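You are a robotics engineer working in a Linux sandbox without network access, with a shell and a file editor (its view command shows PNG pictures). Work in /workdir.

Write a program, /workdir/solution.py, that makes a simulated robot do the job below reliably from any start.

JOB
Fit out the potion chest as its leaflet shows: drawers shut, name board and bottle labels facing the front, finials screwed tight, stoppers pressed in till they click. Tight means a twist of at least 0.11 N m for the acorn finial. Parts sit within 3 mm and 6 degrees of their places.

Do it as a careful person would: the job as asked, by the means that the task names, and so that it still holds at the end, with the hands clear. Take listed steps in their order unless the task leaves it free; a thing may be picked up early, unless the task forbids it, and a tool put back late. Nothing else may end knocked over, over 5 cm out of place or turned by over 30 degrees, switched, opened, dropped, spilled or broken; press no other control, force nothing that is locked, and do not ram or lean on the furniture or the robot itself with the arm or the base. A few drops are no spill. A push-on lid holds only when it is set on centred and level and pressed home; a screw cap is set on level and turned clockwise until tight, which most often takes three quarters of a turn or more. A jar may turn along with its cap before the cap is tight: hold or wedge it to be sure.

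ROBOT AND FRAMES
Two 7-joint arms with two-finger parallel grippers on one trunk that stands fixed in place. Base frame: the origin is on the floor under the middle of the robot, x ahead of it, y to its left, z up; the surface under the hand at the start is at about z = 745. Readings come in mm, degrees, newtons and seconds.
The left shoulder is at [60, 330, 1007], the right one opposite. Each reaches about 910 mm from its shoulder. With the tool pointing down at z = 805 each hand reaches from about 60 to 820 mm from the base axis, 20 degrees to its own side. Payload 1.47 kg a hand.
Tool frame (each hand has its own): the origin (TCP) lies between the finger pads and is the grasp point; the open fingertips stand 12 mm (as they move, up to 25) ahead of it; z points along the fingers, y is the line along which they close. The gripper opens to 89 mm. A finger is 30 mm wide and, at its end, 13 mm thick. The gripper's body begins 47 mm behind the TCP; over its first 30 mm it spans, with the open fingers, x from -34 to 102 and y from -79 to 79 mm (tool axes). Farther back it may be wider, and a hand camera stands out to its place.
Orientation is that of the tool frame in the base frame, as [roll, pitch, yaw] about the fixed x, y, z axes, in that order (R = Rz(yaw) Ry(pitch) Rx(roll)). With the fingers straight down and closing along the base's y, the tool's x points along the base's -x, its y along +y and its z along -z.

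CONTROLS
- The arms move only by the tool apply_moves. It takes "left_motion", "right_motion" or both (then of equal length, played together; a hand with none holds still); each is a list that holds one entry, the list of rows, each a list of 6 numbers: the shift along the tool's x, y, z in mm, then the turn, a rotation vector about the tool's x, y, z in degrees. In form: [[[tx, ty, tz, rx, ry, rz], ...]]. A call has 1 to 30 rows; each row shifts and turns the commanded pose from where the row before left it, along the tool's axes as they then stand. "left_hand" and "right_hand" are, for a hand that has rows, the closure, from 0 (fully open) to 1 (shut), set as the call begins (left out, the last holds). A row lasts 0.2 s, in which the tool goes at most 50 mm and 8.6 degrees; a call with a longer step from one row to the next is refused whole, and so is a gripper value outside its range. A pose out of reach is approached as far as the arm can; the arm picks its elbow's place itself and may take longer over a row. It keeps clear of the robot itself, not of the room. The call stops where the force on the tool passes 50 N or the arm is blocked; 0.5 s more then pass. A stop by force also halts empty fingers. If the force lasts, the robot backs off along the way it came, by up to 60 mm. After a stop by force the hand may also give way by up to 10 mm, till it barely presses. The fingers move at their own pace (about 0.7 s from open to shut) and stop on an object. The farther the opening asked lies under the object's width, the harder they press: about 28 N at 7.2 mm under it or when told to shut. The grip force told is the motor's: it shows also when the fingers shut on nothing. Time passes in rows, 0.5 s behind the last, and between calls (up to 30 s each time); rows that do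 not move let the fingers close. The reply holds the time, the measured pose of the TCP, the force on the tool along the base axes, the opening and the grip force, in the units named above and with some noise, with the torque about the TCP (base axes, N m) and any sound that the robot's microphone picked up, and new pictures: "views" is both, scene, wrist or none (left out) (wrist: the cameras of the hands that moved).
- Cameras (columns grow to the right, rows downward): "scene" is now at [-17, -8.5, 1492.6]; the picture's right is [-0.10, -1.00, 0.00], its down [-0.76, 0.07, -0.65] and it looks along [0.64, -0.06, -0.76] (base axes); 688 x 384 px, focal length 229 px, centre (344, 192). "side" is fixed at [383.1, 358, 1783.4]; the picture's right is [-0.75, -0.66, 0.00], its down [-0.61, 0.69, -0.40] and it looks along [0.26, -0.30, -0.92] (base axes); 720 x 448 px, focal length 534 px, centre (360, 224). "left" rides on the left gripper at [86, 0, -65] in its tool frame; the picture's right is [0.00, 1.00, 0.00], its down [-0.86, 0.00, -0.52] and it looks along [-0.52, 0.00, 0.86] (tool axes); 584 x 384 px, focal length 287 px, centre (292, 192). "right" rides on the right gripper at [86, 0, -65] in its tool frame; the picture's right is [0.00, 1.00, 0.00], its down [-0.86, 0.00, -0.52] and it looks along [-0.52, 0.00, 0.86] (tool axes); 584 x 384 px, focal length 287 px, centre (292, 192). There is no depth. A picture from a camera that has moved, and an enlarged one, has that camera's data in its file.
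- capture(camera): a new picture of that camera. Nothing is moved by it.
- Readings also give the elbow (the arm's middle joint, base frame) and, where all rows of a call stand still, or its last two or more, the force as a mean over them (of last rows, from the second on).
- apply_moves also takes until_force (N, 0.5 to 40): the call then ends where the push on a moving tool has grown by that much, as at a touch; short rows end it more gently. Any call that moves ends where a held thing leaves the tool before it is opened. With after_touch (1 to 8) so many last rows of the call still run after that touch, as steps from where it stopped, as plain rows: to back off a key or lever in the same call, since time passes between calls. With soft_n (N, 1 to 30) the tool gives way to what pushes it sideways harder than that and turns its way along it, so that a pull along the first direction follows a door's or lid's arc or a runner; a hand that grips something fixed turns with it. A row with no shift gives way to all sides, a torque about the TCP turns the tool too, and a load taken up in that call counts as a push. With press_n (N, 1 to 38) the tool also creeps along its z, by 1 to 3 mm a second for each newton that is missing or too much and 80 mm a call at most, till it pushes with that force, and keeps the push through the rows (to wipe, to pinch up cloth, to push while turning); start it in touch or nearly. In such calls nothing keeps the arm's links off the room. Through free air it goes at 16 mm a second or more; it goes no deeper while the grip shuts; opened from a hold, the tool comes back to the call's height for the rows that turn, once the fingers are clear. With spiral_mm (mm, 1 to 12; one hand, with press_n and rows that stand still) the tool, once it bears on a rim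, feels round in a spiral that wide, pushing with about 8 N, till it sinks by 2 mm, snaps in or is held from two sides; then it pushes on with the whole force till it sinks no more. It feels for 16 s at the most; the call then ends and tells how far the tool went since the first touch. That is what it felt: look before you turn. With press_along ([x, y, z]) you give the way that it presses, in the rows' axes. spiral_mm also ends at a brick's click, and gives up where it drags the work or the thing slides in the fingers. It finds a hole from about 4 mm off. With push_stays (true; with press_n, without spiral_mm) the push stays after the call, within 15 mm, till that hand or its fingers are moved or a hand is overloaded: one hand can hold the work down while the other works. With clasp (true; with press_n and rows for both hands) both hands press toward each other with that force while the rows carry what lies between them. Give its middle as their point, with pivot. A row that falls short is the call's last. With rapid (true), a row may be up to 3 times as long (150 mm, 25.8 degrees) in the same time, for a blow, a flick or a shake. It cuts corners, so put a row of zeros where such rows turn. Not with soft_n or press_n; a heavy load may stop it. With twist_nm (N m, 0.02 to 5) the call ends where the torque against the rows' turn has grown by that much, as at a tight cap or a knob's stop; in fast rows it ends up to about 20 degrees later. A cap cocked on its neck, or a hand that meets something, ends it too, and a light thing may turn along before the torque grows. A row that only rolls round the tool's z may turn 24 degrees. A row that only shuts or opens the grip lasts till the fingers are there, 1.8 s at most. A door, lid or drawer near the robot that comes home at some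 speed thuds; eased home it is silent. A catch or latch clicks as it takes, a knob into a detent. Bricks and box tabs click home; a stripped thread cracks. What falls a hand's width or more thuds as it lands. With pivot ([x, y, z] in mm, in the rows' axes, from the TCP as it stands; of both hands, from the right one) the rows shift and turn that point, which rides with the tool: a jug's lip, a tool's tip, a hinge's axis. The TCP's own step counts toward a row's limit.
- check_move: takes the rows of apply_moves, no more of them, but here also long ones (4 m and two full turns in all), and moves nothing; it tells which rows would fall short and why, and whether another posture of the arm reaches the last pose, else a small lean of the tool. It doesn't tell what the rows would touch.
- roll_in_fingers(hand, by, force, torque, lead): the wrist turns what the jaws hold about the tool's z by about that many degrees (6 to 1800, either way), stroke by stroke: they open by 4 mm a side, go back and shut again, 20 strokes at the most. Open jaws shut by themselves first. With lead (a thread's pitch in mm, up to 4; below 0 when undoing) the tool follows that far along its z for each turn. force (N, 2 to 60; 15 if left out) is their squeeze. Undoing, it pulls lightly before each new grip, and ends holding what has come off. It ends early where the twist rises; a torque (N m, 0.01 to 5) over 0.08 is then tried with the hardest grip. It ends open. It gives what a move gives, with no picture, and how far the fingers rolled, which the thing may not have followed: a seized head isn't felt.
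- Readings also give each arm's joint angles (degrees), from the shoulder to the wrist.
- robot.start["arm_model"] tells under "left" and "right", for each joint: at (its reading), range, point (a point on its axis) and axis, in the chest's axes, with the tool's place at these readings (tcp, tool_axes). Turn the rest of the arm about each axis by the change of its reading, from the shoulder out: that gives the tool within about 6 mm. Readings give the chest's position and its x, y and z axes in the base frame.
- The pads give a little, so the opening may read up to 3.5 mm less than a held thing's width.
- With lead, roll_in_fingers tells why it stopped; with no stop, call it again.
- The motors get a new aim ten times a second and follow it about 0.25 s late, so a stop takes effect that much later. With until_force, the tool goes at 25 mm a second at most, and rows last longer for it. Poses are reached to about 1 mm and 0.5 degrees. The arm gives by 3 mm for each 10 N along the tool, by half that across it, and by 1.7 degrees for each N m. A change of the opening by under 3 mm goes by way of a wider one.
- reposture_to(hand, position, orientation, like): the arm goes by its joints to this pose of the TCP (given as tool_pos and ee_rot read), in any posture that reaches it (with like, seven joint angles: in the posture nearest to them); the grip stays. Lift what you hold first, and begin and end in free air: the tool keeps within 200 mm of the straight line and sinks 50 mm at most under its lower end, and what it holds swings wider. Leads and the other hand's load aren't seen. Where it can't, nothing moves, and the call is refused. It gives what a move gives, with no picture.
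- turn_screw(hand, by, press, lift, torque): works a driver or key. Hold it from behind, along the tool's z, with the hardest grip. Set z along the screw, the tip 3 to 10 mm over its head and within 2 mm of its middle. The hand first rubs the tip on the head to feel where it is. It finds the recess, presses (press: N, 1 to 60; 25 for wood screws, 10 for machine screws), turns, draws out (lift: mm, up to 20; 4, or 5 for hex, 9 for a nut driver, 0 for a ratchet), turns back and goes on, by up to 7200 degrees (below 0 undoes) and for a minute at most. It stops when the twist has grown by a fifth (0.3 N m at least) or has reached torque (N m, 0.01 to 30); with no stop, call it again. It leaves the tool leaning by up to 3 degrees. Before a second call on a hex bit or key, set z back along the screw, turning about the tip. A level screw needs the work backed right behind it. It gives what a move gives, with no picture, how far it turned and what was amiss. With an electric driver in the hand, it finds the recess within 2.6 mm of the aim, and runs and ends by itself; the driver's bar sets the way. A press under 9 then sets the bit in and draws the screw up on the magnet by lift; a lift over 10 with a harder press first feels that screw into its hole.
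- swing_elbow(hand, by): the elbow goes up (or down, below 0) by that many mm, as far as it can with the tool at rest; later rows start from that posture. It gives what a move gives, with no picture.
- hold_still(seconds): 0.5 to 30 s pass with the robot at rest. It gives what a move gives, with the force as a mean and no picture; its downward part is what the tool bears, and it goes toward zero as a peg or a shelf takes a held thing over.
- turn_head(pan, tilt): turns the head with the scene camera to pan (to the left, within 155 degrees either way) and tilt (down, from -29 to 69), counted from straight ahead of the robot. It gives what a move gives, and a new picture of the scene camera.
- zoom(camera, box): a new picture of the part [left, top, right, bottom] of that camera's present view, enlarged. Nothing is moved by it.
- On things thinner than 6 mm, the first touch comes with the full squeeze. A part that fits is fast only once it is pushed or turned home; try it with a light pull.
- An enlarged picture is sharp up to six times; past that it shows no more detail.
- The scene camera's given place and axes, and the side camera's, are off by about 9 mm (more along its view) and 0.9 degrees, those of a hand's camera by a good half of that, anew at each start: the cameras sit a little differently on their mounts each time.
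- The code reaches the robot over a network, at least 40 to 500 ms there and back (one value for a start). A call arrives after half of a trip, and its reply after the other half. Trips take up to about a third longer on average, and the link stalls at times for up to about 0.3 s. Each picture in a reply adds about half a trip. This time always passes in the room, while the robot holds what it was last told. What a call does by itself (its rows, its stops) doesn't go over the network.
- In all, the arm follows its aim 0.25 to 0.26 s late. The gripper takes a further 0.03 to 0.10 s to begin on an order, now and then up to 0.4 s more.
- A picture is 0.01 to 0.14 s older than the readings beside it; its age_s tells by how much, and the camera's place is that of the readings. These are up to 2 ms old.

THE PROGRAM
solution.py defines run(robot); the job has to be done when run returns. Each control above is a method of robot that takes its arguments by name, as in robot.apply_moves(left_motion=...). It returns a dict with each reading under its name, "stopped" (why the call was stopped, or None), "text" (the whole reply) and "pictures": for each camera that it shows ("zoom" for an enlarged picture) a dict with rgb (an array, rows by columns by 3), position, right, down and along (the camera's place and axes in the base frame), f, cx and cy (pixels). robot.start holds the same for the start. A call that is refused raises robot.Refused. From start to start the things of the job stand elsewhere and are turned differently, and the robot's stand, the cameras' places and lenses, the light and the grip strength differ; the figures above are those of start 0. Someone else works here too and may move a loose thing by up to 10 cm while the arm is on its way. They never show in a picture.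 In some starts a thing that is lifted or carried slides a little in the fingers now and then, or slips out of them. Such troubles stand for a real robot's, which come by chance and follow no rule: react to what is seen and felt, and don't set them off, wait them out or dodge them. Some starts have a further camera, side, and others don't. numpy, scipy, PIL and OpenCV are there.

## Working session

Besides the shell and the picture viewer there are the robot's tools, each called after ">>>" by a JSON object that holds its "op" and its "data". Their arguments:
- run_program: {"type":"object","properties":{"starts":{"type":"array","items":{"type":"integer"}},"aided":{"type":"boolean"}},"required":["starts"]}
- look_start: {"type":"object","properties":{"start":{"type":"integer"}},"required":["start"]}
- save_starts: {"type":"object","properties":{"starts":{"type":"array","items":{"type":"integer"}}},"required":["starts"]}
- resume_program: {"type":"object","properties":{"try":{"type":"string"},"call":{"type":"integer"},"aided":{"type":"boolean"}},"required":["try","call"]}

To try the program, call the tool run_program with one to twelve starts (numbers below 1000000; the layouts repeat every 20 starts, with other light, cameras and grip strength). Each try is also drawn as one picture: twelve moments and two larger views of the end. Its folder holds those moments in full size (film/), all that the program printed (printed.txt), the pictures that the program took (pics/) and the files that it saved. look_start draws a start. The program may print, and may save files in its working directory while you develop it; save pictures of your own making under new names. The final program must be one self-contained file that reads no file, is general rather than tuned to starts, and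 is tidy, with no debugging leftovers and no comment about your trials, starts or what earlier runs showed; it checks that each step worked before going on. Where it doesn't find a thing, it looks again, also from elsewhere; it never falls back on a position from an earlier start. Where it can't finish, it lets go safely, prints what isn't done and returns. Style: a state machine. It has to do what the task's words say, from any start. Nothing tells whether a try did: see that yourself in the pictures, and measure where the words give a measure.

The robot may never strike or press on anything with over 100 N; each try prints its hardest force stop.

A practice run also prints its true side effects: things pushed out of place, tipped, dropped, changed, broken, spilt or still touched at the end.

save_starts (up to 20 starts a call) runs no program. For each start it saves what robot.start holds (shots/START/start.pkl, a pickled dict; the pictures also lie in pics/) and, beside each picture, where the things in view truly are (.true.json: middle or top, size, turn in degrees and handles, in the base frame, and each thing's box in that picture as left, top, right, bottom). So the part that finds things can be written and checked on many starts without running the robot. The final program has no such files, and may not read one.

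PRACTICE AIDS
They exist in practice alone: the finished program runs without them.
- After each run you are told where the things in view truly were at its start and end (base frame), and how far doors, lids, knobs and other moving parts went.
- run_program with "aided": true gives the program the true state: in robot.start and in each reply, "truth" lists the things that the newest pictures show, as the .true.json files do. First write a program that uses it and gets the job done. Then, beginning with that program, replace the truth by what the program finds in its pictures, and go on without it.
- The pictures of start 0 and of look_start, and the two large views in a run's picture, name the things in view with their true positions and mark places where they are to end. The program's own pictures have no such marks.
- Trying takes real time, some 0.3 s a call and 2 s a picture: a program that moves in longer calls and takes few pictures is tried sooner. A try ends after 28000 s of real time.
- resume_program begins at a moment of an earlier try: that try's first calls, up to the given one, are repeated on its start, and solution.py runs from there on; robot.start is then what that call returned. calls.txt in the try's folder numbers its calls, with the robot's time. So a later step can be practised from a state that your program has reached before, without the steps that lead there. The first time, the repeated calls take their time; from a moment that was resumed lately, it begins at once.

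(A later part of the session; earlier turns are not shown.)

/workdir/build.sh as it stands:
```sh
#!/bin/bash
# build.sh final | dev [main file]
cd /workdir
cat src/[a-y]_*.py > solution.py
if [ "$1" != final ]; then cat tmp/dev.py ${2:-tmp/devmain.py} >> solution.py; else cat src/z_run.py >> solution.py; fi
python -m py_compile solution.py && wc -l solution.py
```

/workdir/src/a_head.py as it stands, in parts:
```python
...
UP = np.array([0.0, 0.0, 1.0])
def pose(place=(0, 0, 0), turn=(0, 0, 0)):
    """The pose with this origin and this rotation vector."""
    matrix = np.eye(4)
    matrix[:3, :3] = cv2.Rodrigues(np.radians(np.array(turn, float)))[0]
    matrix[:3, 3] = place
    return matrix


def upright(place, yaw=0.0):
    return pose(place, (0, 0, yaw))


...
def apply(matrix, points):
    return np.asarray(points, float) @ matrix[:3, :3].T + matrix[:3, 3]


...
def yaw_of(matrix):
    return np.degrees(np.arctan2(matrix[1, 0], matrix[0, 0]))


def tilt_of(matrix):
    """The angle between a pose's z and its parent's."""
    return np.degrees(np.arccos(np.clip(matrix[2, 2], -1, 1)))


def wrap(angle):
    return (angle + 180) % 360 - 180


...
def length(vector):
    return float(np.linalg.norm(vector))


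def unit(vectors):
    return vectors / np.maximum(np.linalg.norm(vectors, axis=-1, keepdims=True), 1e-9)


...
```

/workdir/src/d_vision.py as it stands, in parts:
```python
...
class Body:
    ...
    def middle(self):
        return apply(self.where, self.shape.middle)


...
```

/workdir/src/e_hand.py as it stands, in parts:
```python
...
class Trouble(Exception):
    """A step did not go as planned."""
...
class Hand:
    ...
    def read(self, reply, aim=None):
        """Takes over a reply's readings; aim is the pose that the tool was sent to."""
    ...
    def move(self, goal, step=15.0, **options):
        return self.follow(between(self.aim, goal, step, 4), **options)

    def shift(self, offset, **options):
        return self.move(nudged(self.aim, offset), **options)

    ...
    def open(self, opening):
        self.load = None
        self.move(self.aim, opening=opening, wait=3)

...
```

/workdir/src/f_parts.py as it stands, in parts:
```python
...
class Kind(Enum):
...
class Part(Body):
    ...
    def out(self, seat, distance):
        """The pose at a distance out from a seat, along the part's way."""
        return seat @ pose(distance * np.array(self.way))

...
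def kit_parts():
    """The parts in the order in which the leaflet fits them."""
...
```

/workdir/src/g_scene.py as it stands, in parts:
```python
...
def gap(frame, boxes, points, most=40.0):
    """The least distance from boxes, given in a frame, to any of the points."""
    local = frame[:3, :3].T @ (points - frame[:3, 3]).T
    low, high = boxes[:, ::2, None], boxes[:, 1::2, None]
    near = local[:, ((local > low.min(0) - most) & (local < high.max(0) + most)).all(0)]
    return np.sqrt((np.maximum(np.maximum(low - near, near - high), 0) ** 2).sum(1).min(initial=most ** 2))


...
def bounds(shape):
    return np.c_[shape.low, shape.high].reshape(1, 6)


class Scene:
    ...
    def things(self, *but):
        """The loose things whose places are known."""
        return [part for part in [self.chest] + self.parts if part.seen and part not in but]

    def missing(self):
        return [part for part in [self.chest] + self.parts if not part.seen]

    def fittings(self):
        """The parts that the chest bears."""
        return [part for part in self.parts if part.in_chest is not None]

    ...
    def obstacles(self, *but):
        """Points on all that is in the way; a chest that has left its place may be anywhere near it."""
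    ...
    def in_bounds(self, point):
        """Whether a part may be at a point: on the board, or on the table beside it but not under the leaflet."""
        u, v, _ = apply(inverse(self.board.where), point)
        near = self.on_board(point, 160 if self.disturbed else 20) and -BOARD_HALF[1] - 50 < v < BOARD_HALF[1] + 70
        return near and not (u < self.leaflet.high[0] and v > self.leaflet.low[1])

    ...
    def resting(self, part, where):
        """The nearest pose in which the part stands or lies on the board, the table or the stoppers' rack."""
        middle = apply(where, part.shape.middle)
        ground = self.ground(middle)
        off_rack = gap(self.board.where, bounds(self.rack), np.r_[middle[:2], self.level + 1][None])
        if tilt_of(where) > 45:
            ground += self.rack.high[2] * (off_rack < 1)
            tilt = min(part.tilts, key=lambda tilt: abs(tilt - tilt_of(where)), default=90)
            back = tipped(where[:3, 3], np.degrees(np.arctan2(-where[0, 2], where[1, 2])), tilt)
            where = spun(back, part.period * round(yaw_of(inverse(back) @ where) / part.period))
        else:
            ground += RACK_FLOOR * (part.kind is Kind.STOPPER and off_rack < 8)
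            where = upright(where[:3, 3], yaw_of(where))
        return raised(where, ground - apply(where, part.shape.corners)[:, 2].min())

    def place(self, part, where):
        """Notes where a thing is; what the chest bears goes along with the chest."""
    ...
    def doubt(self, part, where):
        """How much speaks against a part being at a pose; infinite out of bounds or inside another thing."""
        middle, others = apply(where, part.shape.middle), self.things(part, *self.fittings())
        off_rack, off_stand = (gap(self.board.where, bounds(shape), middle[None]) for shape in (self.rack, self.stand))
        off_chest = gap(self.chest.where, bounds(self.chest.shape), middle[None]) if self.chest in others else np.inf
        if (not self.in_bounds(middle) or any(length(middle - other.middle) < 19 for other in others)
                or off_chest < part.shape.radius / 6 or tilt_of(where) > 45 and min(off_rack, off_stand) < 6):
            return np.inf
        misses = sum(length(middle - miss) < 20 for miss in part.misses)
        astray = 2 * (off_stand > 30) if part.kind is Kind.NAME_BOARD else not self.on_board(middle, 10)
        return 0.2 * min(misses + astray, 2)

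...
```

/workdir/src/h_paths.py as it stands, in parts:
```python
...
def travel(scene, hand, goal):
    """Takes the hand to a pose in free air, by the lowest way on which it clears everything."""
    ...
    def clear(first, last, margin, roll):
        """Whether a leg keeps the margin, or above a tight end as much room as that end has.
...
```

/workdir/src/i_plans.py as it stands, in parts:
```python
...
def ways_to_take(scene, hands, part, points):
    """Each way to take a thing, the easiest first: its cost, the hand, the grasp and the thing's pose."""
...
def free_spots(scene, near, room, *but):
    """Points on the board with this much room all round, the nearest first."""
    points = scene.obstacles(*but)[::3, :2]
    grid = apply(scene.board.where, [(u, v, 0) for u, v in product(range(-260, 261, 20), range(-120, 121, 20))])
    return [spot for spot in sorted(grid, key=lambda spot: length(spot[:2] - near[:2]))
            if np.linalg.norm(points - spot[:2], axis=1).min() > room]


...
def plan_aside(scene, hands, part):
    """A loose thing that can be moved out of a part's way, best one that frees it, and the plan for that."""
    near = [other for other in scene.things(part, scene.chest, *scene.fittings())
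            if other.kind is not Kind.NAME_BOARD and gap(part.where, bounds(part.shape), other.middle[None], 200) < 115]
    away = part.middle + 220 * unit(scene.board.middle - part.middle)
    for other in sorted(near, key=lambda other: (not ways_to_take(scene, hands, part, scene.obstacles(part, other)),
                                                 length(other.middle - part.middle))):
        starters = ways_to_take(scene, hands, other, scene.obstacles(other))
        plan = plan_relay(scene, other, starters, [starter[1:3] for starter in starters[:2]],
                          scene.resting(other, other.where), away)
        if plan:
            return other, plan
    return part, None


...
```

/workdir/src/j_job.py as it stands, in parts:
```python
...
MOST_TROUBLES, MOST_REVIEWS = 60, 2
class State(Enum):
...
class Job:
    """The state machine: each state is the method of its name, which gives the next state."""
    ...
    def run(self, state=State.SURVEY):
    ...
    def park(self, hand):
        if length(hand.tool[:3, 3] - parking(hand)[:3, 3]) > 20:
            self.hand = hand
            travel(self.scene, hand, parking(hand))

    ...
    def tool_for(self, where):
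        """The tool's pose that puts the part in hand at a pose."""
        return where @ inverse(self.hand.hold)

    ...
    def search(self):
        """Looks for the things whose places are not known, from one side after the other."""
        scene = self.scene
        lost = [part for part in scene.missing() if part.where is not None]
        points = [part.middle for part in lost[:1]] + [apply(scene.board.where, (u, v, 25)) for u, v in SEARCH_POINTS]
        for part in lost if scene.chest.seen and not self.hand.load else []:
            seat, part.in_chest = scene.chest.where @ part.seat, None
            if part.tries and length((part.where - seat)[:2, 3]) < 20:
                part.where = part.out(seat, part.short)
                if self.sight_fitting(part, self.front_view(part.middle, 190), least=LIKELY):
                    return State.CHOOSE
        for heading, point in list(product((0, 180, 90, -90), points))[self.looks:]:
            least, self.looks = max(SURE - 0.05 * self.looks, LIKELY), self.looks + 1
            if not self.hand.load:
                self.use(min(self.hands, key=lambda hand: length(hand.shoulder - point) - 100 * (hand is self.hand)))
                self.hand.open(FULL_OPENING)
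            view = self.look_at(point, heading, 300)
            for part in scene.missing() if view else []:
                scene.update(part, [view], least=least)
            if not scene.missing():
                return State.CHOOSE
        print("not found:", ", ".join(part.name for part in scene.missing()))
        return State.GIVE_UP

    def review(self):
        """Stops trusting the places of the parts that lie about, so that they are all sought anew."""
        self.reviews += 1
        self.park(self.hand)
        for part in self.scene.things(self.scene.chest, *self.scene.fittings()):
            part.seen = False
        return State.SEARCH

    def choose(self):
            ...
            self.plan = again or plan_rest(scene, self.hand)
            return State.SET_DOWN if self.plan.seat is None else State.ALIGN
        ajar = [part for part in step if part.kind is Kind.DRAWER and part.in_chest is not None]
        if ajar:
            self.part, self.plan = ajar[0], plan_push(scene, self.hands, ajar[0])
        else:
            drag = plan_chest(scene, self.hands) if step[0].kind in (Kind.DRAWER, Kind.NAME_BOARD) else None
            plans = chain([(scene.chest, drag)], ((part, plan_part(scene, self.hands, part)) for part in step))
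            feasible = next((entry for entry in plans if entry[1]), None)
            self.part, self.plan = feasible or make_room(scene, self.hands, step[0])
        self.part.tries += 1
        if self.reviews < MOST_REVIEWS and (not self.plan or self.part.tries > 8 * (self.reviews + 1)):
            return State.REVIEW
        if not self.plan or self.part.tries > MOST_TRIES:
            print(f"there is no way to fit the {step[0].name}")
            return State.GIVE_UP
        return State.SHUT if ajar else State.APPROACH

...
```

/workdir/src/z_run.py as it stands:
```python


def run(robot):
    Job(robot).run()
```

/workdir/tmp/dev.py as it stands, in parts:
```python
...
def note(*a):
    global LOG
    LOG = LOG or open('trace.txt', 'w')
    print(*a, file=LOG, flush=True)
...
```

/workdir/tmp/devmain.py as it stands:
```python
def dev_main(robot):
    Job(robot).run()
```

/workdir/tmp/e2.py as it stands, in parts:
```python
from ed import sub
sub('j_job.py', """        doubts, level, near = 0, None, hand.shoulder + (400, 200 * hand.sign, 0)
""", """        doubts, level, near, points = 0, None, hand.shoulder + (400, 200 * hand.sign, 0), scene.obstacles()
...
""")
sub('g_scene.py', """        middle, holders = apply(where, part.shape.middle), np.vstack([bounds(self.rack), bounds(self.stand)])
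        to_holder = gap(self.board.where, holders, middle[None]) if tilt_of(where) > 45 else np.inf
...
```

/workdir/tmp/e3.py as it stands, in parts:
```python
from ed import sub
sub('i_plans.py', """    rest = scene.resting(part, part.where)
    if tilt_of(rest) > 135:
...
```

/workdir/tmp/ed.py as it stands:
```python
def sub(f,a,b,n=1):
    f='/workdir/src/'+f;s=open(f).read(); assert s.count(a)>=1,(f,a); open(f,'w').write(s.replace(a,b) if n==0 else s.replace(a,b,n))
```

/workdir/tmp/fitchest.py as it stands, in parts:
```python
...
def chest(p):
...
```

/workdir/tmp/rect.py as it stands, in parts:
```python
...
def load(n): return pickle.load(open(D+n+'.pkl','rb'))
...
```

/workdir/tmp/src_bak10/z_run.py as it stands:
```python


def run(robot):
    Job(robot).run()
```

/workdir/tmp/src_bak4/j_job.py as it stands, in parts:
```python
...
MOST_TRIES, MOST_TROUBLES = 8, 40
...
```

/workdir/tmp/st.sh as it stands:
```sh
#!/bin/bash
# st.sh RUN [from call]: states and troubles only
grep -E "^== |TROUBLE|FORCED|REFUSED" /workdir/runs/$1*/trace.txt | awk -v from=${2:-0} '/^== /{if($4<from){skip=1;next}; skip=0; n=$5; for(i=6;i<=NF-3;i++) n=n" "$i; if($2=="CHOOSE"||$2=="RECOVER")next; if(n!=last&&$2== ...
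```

```bash
cd /workdir/tmp; cat > e_now.py <<'EOF'
from ed import sub
sub('g_scene.py', '''        middle, others = apply(where, part.shape.middle), self.things(part, *self.fittings())
        off_rack, off_stand = (gap(self.board.where, bounds(shape), middle[None]) for shape in (self.rack, self.stand))
        off_chest = gap(self.chest.where, bounds(self.chest.shape), middle[None]) if self.chest in others else np.inf
        if (not self.in_bounds(middle) or any(length(middle - other.middle) < 19 for other in others)
                or off_chest < part.shape.radius / 6 or tilt_of(where) > 45 and min(off_rack, off_stand) < 6):
            return np.inf
''', '''        middle = apply(where, part.shape.middle)
        off_rack, off_stand = (gap(self.board.where, bounds(shape), middle[None]) for shape in (self.rack, self.stand))
        if not self.in_bounds(middle) or tilt_of(where) > 45 and min(off_rack, off_stand) < 6:
            return np.inf
        for other in self.things(part, *self.fittings()):
            apart = gap(other.where, bounds(other.shape), middle[None])
            if apart < min(part.shape.radius, other.shape.radius) / 6 or length(middle - other.middle) < 19:
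                return np.inf
''')
sub('j_job.py', '''        """Stops trusting the places of the parts that lie about, so that they are all sought anew."""
        self.reviews += 1
        self.park(self.hand)
        for part in self.scene.things(self.scene.chest, *self.scene.fittings()):
''', '''        """Where the work does not get on, stops trusting the places of the loose parts, and seeks them all anew."""
        self.reviews, self.looks = self.reviews + 1, 0
        if self.reviews > MOST_REVIEWS:
            return State.GIVE_UP
        self.park(self.hand)
        for part in self.scene.things(self.hand.load, self.scene.chest, *self.scene.fittings()):
''')
sub('j_job.py', '''        if self.reviews < MOST_REVIEWS and (not self.plan or self.part.tries > 8 * (self.reviews + 1)):
            return State.REVIEW
        if not self.plan or self.part.tries > MOST_TRIES:
            print(f"there is no way to fit the {step[0].name}")
            return State.GIVE_UP
''', '''        if not self.plan or self.part.tries > MOST_TRIES * (self.reviews + 1) / (MOST_REVIEWS + 1):
            print(f"no way is seen to fit the {step[0].name}")
            return State.REVIEW
''')
sub('j_job.py', '''in scene.missing()))
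        return State.GIVE_UP''', '''in scene.missing()))
        return State.REVIEW''')
EOF
python e_now.py; cd ..; awk 'length>120' src/*.py; cat tmp/stress.py | head -50; cd tmp;  export OMP_NUM_THREADS=1; (timeout 550 python t65.py 0 2 > o1.txt 2>&1 &  timeout 550 python t65.py 1 2 > o2.txt 2>&1; wait); cat o1.txt o2.txt | grep -v " ok " | cut -c1-200; cat o1.txt o2.txt | grep -c " ok "
```

```text
def dev_main(robot):
    job = Job(robot); P = job.scene.parts
    rng = np.random.default_rng(int(abs(robot.start['pictures']['left']['rgb'].astype(int).sum())) % 100000)
    f, b, s = rng.permutation([4, 5]), rng.permutation([6, 7, 8, 9]), rng.permutation([10, 11, 12, 13])
    drops = {P[f[0]], P[b[0]], P[s[0]]}; spare = {P[rng.integers(3)], P[f[1]], P[b[1]], P[s[1]]}; lose = {P[s[2]]}
    al, pr, lift, wt = Job.align, Job.press, Job.lift, ways_to_take
    def drop(self):
        h, p = self.hand, self.part
        if p not in drops: return al(self)
        drops.remove(p); spots = free_spots(self.scene, p.middle, 55, p)[:25]; a = rng.uniform(0, 6.28)
        goal = self.tool_for(upright(spots[rng.integers(len(spots))] + 85 * UP, yaw_of(p.where)))
        travel(self.scene, h, goal)
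        k = 48 if p.kind is Kind.BOTTLE else 35; h.move(h.aim @ pose(turn=(k * np.cos(a), k * np.sin(a), 0))); h.shift(-25 * UP); h.open(60); p.seen = False; h.move(goal)
        note('   FORCED DROP', p.name)
        raise Trouble('forced drop of ' + p.name)
    def press(self):
        if self.part not in lose: return pr(self)
        lose.clear(); self.scene.place(self.part, self.seat()); self.let_go(45); self.part.seen = False
        raise Trouble('forced loss')
    picks = {p: [p.spares[i] for i in rng.permutation(len(p.spares))[:4]] for p in spare}
    def wt2(scene, hands, part, points):
        if part in spare and part.in_chest is None and job.scene.chest.tries < 99 and sys._getframe(1).f_code.co_name == 'plan_part':
            keep = part.grasps, part.spares; part.grasps, part.spares = [], picks[part]
            r = wt(scene, hands, part, points); part.grasps, part.spares = keep
            if r: return r
        return wt(scene, hands, part, points)
    def lift2(self):
        if self.part in spare: note('   FORCED SPARE', self.part.name, self.plan.grasp.tool[:3, 3], round(self.plan.grasp.lean), self.plan.seat is None)
        spare.discard(self.part); return lift(self)
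    Job.align, Job.press, Job.lift = drop, press, lift2; globals()['ways_to_take'] = wt2
    job.run()
1158 FALSE [('blue drawer', 39, [-280.0, -73.0, 19.0])] missing 0 
1006 FALSE [('purple bottle', 32, [-189.0, 39.0, 35.0])] missing 1 
38 FALSE [('pink drawer', 46, [-187.0, -71.0, 19.0])] missing 1 
36 FALSE [('blue drawer', 37, [-279.0, -68.0, 19.0])] missing 0 
26 FALSE [('pink drawer', 32, [-177.0, -77.0, 19.0])] missing 0 
2 FALSE [('pink drawer', 35, [-182.0, -31.0, 19.0])] missing 5 ['name board']
1047 FALSE [('pink drawer', 30, [-174.0, -79.0, 19.0])] missing 0 
1042 FALSE [('pink drawer', 40, [-186.0, -85.0, 19.0]), ('name board', 35, [-182.0, 128.0, 29.0]), ('purple bottle', 57, [-240.0, 46.0, 35.0])] missing 7 
1022 FALSE [('purple bottle', 52, [-241.0, 106.0, 35.0]), ("purple bottle's stopper", 229, [-172.0, -19.0, 13.0])] missing 6 ['name board']
1002 FALSE [("orange bottle's stopper", 216, [-165.0, -69.0, 13.0])] missing 3 ['name board']
50 FALSE [('name board', 27, [-176.0, 137.0, 29.0]), ('purple bottle', 84, [-259.0, 59.0, 35.0])] missing 1 
23 FALSE [('pink drawer', 38, [-170.0, -25.0, 19.0]), ('purple bottle', 36, [-203.0, 92.0, 35.0])] missing 3 ['chest', 'name board']
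21 FALSE [('blue drawer', 28, [-254.0, -34.0, 19.0])] missing 3 ['chest', 'name board']
17 FALSE [('blue drawer', 27, [-260.0, -30.0, 19.0])] missing 0 
51
```

```bash
cd /workdir/tmp; python - <<'EOF'
import cv2,numpy as np
cv2.imwrite('m.png',np.vstack([np.hstack([cv2.resize(cv2.imread(f'../shots/{s}/pics/000_{c}.png'),(438,288)) for c in('left','right')]) for s in(1158,1042)]))
EOF
cat > stress3.py <<'EOF'
def dev_main(robot):
    job = Job(robot); S = job.scene; cal = Job.calibrate
    def calibrate(self):
        state = cal(self)
        if len(self.calibrated) == 2:
            p = S.parts[3]; S.place(p, S.resting(p, S.chest.where @ pose((12, 42, 0)))); note('   FORCED false name board')
        return state
    Job.calibrate = calibrate
    job.run()
EOF
cd ..; ./build.sh dev tmp/stress3.py
```

```text
2380 solution.py
```

View /workdir/tmp/m.png

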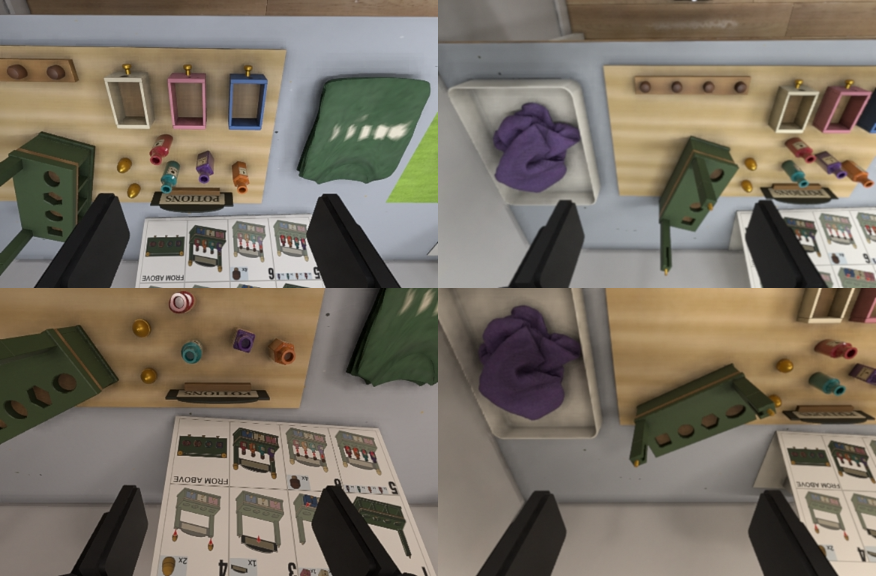

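>>> {"op": "run_program", "data": {"starts": [238,241,242,247], "aided": true}}

```text
start 238: the program ran to its end; ended at 1969 s after 681 calls; force stops 0; side effects: none; picture: runs/047_start238/film.png
truly, at the start (base frame, mm): potion chest middle [622.0, -79.0, 854.0], turned 161.0 degrees; pink chest drawer middle [429.0, 199.0, 773.0], turned -91.0 degrees; cream chest drawer middle [428.0, 104.0, 773.0], turned -91.0 degrees; blue chest drawer middle [429.0, 294.0, 773.0], turned -91.0 degrees; potions name board middle [661.0, 192.0, 783.0], turned -91.0 degrees; purple potion bottle middle [561.0, 223.0, 789.0], turned -66.0 degrees; teal potion bottle middle [586.0, 153.0, 789.0], turned -121.0 degrees; orange potion bottle middle [587.0, 293.0, 789.0], turned -106.0 degrees; red potion bottle middle [521.0, 143.0, 789.0], turned -71.0 degrees; acorn finial middle [575.0, 57.0, 770.0], turned -147.0 degrees; acorn finial middle [644.0, 62.0, 770.0], turned 86.0 degrees; cork stopper middle [389.0, -6.0, 770.0], turned 89.0 degrees; cork stopper middle [389.0, -66.0, 770.0], turned 89.0 degrees; cork stopper middle [388.0, -126.0, 770.0], turned 89.0 degrees; cork stopper middle [387.0, -186.0, 770.0], turned 89.0 degrees; chest project board middle [525.0, 43.0, 755.0], turned -91.0 degrees
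truly, at the end (base frame, mm): potion chest middle [581.0, -115.0, 854.0], turned -91.0 degrees; pink chest drawer middle [574.0, -48.0, 789.0], turned -91.0 degrees; cream chest drawer middle [573.0, -114.0, 789.0], turned -91.0 degrees; blue chest drawer middle [571.0, -180.0, 789.0], turned -91.0 degrees; potions name board middle [619.0, -115.0, 931.0], turned -91.0 degrees; purple potion bottle middle [568.0, -40.0, 853.0], turned -92.0 degrees; teal potion bottle middle [567.0, -90.0, 853.0], turned -91.0 degrees; orange potion bottle middle [567.0, -139.0, 853.0], turned -89.0 degrees; red potion bottle middle [565.0, -189.0, 853.0], turned -92.0 degrees; acorn finial middle [617.0, -213.0, 961.0], turned 48.0 degrees; acorn finial middle [621.0, -18.0, 961.0], turned 43.0 degrees; cork stopper middle [568.0, -40.0, 892.0], turned -161.0 degrees; cork stopper middle [567.0, -90.0, 892.0], turned -163.0 degrees; cork stopper middle [567.0, -139.0, 892.0], turned -142.0 degrees; cork stopper middle [565.0, -189.0, 892.0], turned -141.0 degrees; folded green t-shirt middle [507.0, 505.0, 776.0], turned -89.0 degrees
lift: the left finial slipped out of the fingers
no way is seen to fit the pink drawer
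the chest is fitted out
real 1839 cpu 251 sim 1969 calls 681

start 241: the program ran to its end; ended at 1341 s after 482 calls; force stops 0; side effects: none; picture: runs/047_start241/film.png
truly, at the start (base frame, mm): potion chest middle [514.0, -278.0, 854.0], turned -90.0 degrees; pink chest drawer middle [315.0, 18.0, 773.0], turned -90.0 degrees; cream chest drawer middle [315.0, -77.0, 773.0], turned -90.0 degrees; blue chest drawer middle [316.0, 113.0, 773.0], turned -90.0 degrees; potions name board middle [548.0, 12.0, 783.0], turned -90.0 degrees; purple potion bottle middle [448.0, 42.0, 789.0], turned -65.0 degrees; teal potion bottle middle [490.0, -37.0, 789.0], turned 173.0 degrees; orange potion bottle middle [489.0, 104.0, 789.0], turned -65.0 degrees; red potion bottle middle [407.0, -37.0, 789.0], turned -70.0 degrees; acorn finial middle [462.0, -111.0, 770.0], turned 153.0 degrees; acorn finial middle [517.0, -108.0, 770.0], turned 90.0 degrees; cork stopper middle [276.0, -186.0, 770.0], turned 90.0 degrees; cork stopper middle [276.0, -246.0, 770.0], turned 90.0 degrees; cork stopper middle [276.0, -306.0, 770.0], turned 90.0 degrees; cork stopper middle [275.0, -366.0, 770.0], turned 90.0 degrees; chest project board middle [412.0, -137.0, 755.0], turned -90.0 degrees
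truly, at the end (base frame, mm): potion chest middle [430.0, -280.0, 854.0], turned -107.0 degrees; pink chest drawer middle [441.0, -215.0, 789.0], turned -107.0 degrees; cream chest drawer middle [422.0, -277.0, 789.0], turned -107.0 degrees; blue chest drawer middle [403.0, -341.0, 789.0], turned -107.0 degrees; potions name board middle [467.0, -292.0, 931.0], turned -107.0 degrees; purple potion bottle middle [438.0, -204.0, 853.0], turned -107.0 degrees; teal potion bottle middle [424.0, -252.0, 853.0], turned -108.0 degrees; orange potion bottle middle [409.0, -300.0, 853.0], turned -105.0 degrees; red potion bottle middle [394.0, -347.0, 853.0], turned -107.0 degrees; acorn finial middle [495.0, -198.0, 961.0], turned 108.0 degrees; acorn finial middle [438.0, -385.0, 961.0], turned 85.0 degrees; cork stopper middle [438.0, -204.0, 892.0], turned -146.0 degrees; cork stopper middle [424.0, -252.0, 892.0], turned -156.0 degrees; cork stopper middle [409.0, -300.0, 892.0], turned -155.0 degrees; cork stopper middle [394.0, -347.0, 892.0], turned -96.0 degrees; half moon middle [372.0, 503.0, 751.0], turned -65.0 degrees
approach: the name board is not where it was
the chest is fitted out
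real 1359 cpu 136 sim 1341 calls 482

start 242: the program ran to its end; ended at 1769 s after 639 calls; force stops 0; side effects: none; picture: runs/047_start242/film.png
truly, at the start (base frame, mm): potion chest middle [517.0, -213.0, 854.0], turned 116.0 degrees; pink chest drawer middle [302.0, 90.0, 773.0], turned -90.0 degrees; cream chest drawer middle [302.0, -5.0, 773.0], turned -90.0 degrees; blue chest drawer middle [302.0, 185.0, 773.0], turned -90.0 degrees; potions name board middle [534.0, 86.0, 783.0], turned -90.0 degrees; purple potion bottle middle [442.0, 123.0, 789.0], turned -15.0 degrees; teal potion bottle middle [459.0, 45.0, 789.0], turned -120.0 degrees; orange potion bottle middle [459.0, 185.0, 789.0], turned -105.0 degrees; red potion bottle middle [394.0, 35.0, 789.0], turned -70.0 degrees; acorn finial middle [429.0, -35.0, 770.0], turned 90.0 degrees; acorn finial middle [504.0, -34.0, 770.0], turned 90.0 degrees; cork stopper middle [264.0, -115.0, 770.0], turned 90.0 degrees; cork stopper middle [264.0, -175.0, 770.0], turned 90.0 degrees; cork stopper middle [264.0, -235.0, 770.0], turned 90.0 degrees; cork stopper middle [264.0, -295.0, 770.0], turned 90.0 degrees; chest project board middle [399.0, -65.0, 755.0], turned -90.0 degrees
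truly, at the end (base frame, mm): potion chest middle [505.0, -222.0, 854.0], turned -91.0 degrees; pink chest drawer middle [498.0, -155.0, 789.0], turned -91.0 degrees; cream chest drawer middle [496.0, -222.0, 789.0], turned -91.0 degrees; blue chest drawer middle [495.0, -288.0, 789.0], turned -91.0 degrees; potions name board middle [543.0, -223.0, 931.0], turned -91.0 degrees; purple potion bottle middle [492.0, -147.0, 853.0], turned -91.0 degrees; teal potion bottle middle [491.0, -197.0, 853.0], turned -92.0 degrees; orange potion bottle middle [490.0, -247.0, 853.0], turned -93.0 degrees; red potion bottle middle [489.0, -296.0, 853.0], turned -91.0 degrees; acorn finial middle [541.0, -320.0, 961.0], turned 27.0 degrees; acorn finial middle [545.0, -125.0, 961.0], turned 78.0 degrees; cork stopper middle [492.0, -147.0, 892.0], turned -158.0 degrees; cork stopper middle [490.0, -247.0, 892.0], turned -166.0 degrees; cork stopper middle [489.0, -296.0, 892.0], turned -141.0 degrees; cork stopper middle [491.0, -197.0, 892.0], turned -126.0 degrees; purple t-shirt middle [431.0, -538.0, 783.0]
no way is seen to fit the cream drawer
approach: the teal bottle is not where it was
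the chest is fitted out
real 1759 cpu 255 sim 1769 calls 639

start 247: the program ran to its end; ended at 1689 s after 662 calls; force stops 0; side effects: none; picture: runs/047_start247/film.png
truly, at the start (base frame, mm): potion chest middle [571.0, -238.0, 854.0], turned 163.0 degrees; pink chest drawer middle [378.0, 42.0, 773.0], turned -92.0 degrees; cream chest drawer middle [376.0, -67.0, 773.0], turned 104.0 degrees; blue chest drawer middle [394.0, 123.0, 773.0], turned -76.0 degrees; potions name board middle [611.0, 29.0, 783.0], turned -92.0 degrees; purple potion bottle middle [512.0, 63.0, 789.0], turned -67.0 degrees; teal potion bottle middle [534.0, -8.0, 789.0], turned -122.0 degrees; orange potion bottle middle [539.0, 132.0, 789.0], turned -107.0 degrees; red potion bottle middle [469.0, -16.0, 789.0], turned -72.0 degrees; acorn finial middle [511.0, -79.0, 770.0], turned 126.0 degrees; acorn finial middle [576.0, -90.0, 770.0], turned 88.0 degrees; cork stopper middle [333.0, -161.0, 770.0], turned 88.0 degrees; cork stopper middle [331.0, -221.0, 770.0], turned 88.0 degrees; cork stopper middle [329.0, -281.0, 770.0], turned 88.0 degrees; cork stopper middle [327.0, -341.0, 770.0], turned 88.0 degrees; chest project board middle [470.0, -116.0, 755.0], turned -92.0 degrees
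truly, at the end (base frame, mm): potion chest middle [541.0, -261.0, 854.0], turned -108.0 degrees; pink chest drawer middle [554.0, -195.0, 789.0], turned -108.0 degrees; cream chest drawer middle [533.0, -258.0, 789.0], turned -109.0 degrees; blue chest drawer middle [512.0, -321.0, 789.0], turned -108.0 degrees; potions name board middle [577.0, -273.0, 931.0], turned -108.0 degrees; purple potion bottle middle [551.0, -185.0, 853.0], turned -109.0 degrees; teal potion bottle middle [535.0, -232.0, 853.0], turned -108.0 degrees; orange potion bottle middle [520.0, -280.0, 853.0], turned -107.0 degrees; red potion bottle middle [504.0, -327.0, 853.0], turned -109.0 degrees; acorn finial middle [546.0, -365.0, 961.0], turned -107.0 degrees; acorn finial middle [608.0, -180.0, 961.0], turned -28.0 degrees; cork stopper middle [551.0, -185.0, 892.0], turned -156.0 degrees; cork stopper middle [535.0, -232.0, 892.0], turned -148.0 degrees; cork stopper middle [520.0, -280.0, 892.0], turned 173.0 degrees; cork stopper middle [504.0, -327.0, 892.0], turned -135.0 degrees; sign letter a middle [337.0, 547.0, 751.0], turned -70.0 degrees
no way is seen to fit the pink drawer
the chest is fitted out
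real 1696 cpu 249 sim 1689 calls 662
```

```bash
cd /workdir/tmp; for r in 238 242 247; do ./st.sh 047_start$r | tr '\n' ' ' | sed 's/GRA LIF ALI INS/../g' | cut -c1-1000; echo; echo; done; grep -E "^== (REVIEW|SEARCH|CHOOSE|APPROACH)" ../runs/047_start238/trace.txt | grep -A4 REVIEW
```

```text
SUR CAL CAL <FORCED false name board>  [left finial] APP53l GRA LIF SET  [cream drawer] APP71l .. SHU CHE  [right finial] APP110l GRA LIF SET  [blue drawer] APP126l .. SHU CHE  [left finial] APP158l GRA LIF <TROUBLE the left finial slipped out of the fingers> SEA APP176l GRA LIF SET  [right finial] APP195l GRA LIF SET APP211l GRA LIF SET APP227l GRA LIF SET APP244l GRA LIF SET APP260l GRA LIF SET REV SEA  [chest] APP285l GRA DRA  [pink drawer] APP300r .. SHU CHE  [name board] APP339l GRA LIF ALI SLO CHE  [left finial] APP376l .. SCR CHE  [right finial] APP410r .. SCR CHE  [purple bottle] APP437r APP441l APP444l APP447l .. CHE  [teal bottle] APP477l .. CHE  [orange bottle] APP510l GRA LIF ALI <524 REFUSED reposture_to it found no way there; nothing moved> INS CHE  [red bottle] APP539l .. CHE  [purple bottle's stopper] APP574r .. PRE CHE  [teal bottle's stopper] APP598r .. PRE CHE  [orange bottle's stopper] APP625r .. PRE CHE  [red bottle's stopper] APP647r APP650r .. PRE CHE INS FIN  


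SUR CAL CAL <FORCED false name board>  [pink drawer] APP54l .. SHU CHE  [right finial] APP96r GRA LIF SET  [left finial] APP118l GRA LIF SET APP139l GRA LIF SET APP162r GRA LIF SET APP180r GRA LIF SET APP196r GRA LIF SET APP212r GRA LIF SET REV SEA  [chest] APP240r GRA DRA  [cream drawer] APP253r .. SHU CHE  [blue drawer] APP290r .. SHU CHE  [name board] APP321r GRA LIF ALI SLO CHE  [left finial] APP358r .. SCR CHE  [right finial] APP384r .. SCR CHE  [purple bottle] APP417r .. CHE  [teal bottle] APP442l <TROUBLE the teal bottle is not where it was> SEA APP452l .. CHE  [orange bottle] APP481r .. CHE  [red bottle] APP508r .. CHE  [purple bottle's stopper] APP533r .. PRE CHE  [teal bottle's stopper] APP556r .. PRE CHE  [orange bottle's stopper] APP582r .. PRE CHE  [red bottle's stopper] APP608r .. PRE CHE INS FIN  


SUR CAL CAL <FORCED false name board>  [right finial] APP46l GRA LIF SET  [cream drawer] APP67r .. SHU CHE  [right finial] APP102r GRA LIF SET  [left finial] APP121l GRA LIF SET APP140l GRA LIF SET APP158l GRA LIF SET APP176l GRA LIF SET APP194l GRA LIF SET APP212l GRA LIF SET REV SEA  [chest] APP242r GRA DRA  [pink drawer] APP256r GRA LIF SET APP275l .. SHU CHE  [blue drawer] APP313r .. SHU CHE  [name board] APP348r GRA LIF ALI SLO CHE  [left finial] APP389r .. SCR CHE  [right finial] APP418r .. SCR CHE  [purple bottle] APP452r .. CHE  [teal bottle] APP480r .. CHE  [orange bottle] APP506r .. CHE  [red bottle] APP532r .. CHE  [purple bottle's stopper] APP555r .. PRE CHE  [teal bottle's stopper] APP580r .. PRE CHE  [orange bottle's stopper] APP603r .. PRE CHE  [red bottle's stopper] APP627r APP630r .. PRE CHE INS FIN  


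== REVIEW call 276 right finial left cpu 164
== SEARCH call 278 right finial left cpu 164
== CHOOSE call 285 right finial left cpu 190
== APPROACH call 285 chest left cpu 197
== CHOOSE call 300 chest right cpu 198
```

```bash
cd /workdir/tmp; cat > e_now.py <<'EOF'
from ed import sub
sub('j_job.py', '''            feasible = next((entry for entry in plans if entry[1]), None)
''', '''            feasible = next((entry for entry in plans if entry[1]), None)
            if not feasible and not self.reviews:
                return State.REVIEW
''')
sub('i_plans.py', '''    near = [other for other in scene.things(part, scene.chest, *scene.fittings())
            if other.kind is not Kind.NAME_BOARD and gap(part.where, bounds(part.shape), other.middle[None], 200) < 115]
    away = part.middle + 220 * unit(scene.board.middle - part.middle)
    for other in sorted(near, key=lambda other: (not ways_to_take(scene, hands, part, scene.obstacles(part, other)),
                                                 length(other.middle - part.middle))):
''', '''    def distance(point):
        return gap(part.where, bounds(part.shape), point[None], 300)

    near = [other for other in scene.things(part, scene.chest, *scene.fittings())
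            if other.kind is not Kind.NAME_BOARD and distance(other.middle) < 115]
    away = part.middle + (200 + part.shape.radius) * unit(scene.board.middle - part.middle)
    for other in sorted(near, key=lambda other: (not ways_to_take(scene, hands, part, scene.obstacles(part, other)),
                                                 distance(other.middle))):
''')
sub('i_plans.py', '''                          scene.resting(other, other.where), away)
        if plan:
''', '''                          scene.resting(other, other.where), away)
        if plan and distance(plan.spot[:3, 3]) > distance(other.middle) + 30:
''')
EOF
python e_now.py; cd ..; awk 'length>120' src/*.py; cd tmp; cat > t66.py <<'EOF'
from replay import *
# runs in which a thing of a later step (or the chest, late) was approached: make_room at work
kinds=[None]+[p.kind for p in kit_parts()];n=0
for d in sorted(glob.glob('/workdir/runs/0[34]*_start*')):
    try: S=pickle.load(open(d+'/states.pkl','rb'))
    except Exception: continue
    n+=1;out=[]
    for c,st,s in S:
        if st!='APPROACH' or s['part'] is None: continue
        w=[i for i,p in enumerate(s['parts']) if i and not p['done']]
        if w and (s['part']==0 and kinds[w[0]] not in(Kind.DRAWER,Kind.NAME_BOARD) or s['part'] and kinds[s['part']] is not kinds[w[0]]): out.append((c,s['part'],w[0]))
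    if out: print(os.path.basename(d),'FORCED' in open(d+'/trace.txt').read(),out[:4])
print(n)
EOF
python t66.py
```

```text
032_start89 False [(239, 8, 6), (262, 7, 6), (281, 10, 6)]
037_start125 True [(377, 0, 5), (388, 0, 5)]
045_start238 False [(110, 10, 1)]
047_start238 True [(53, 5, 1), (110, 6, 1), (158, 5, 1), (176, 5, 1)]
047_start242 True [(96, 6, 2), (118, 5, 2), (139, 5, 2), (162, 5, 2)]
047_start247 True [(46, 6, 1), (102, 6, 1), (121, 5, 1), (140, 5, 1)]
83
```

```bash
cd /workdir/tmp; cat > stress4.py <<'EOF'
def dev_main(robot):
    job = Job(robot); S = job.scene; P = S.parts
    rng = np.random.default_rng(int(abs(robot.start['pictures']['left']['rgb'].astype(int).sum())) % 100000)
    drops = {P[rng.integers(4, 10)], P[rng.integers(10, 14)]}; due = []
    al, cal, ch = Job.align, Job.calibrate, Job.choose
    def calibrate(self):
        state = cal(self)
        if len(self.calibrated) == 2 and abs(wrap(yaw_of(S.chest.where) + 90)) > 30:
            p = P[3]; S.place(p, S.resting(p, S.chest.where @ pose((12, 42, 0)))); note('   FORCED false name board')
        return state
    def drop(self):
        h, p = self.hand, self.part
        if p not in drops: return al(self)
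        drops.remove(p); spots = free_spots(self.scene, p.middle, 55, p)[:25]; a = rng.uniform(0, 6.28)
        goal = self.tool_for(upright(spots[rng.integers(len(spots))] + 85 * UP, yaw_of(p.where)))
        travel(self.scene, h, goal)
        k = 48 if p.kind is Kind.BOTTLE else 35; h.move(h.aim @ pose(turn=(k * np.cos(a), k * np.sin(a), 0))); h.shift(-25 * UP); h.open(60); p.seen = False; h.move(goal)
        note('   FORCED DROP', p.name); due.append(1)
        raise Trouble('forced drop of ' + p.name)
    def choose(self):
        if due and not S.missing():
            due.clear(); self.reviews = 0; note('   FORCED review'); return State.REVIEW
        return ch(self)
    Job.align, Job.calibrate, Job.choose = drop, calibrate, choose
    job.run()
EOF
cd ..; ./build.sh dev tmp/stress4.py; cp -r src tmp/src_bak11
```

```text
2401 solution.py
```

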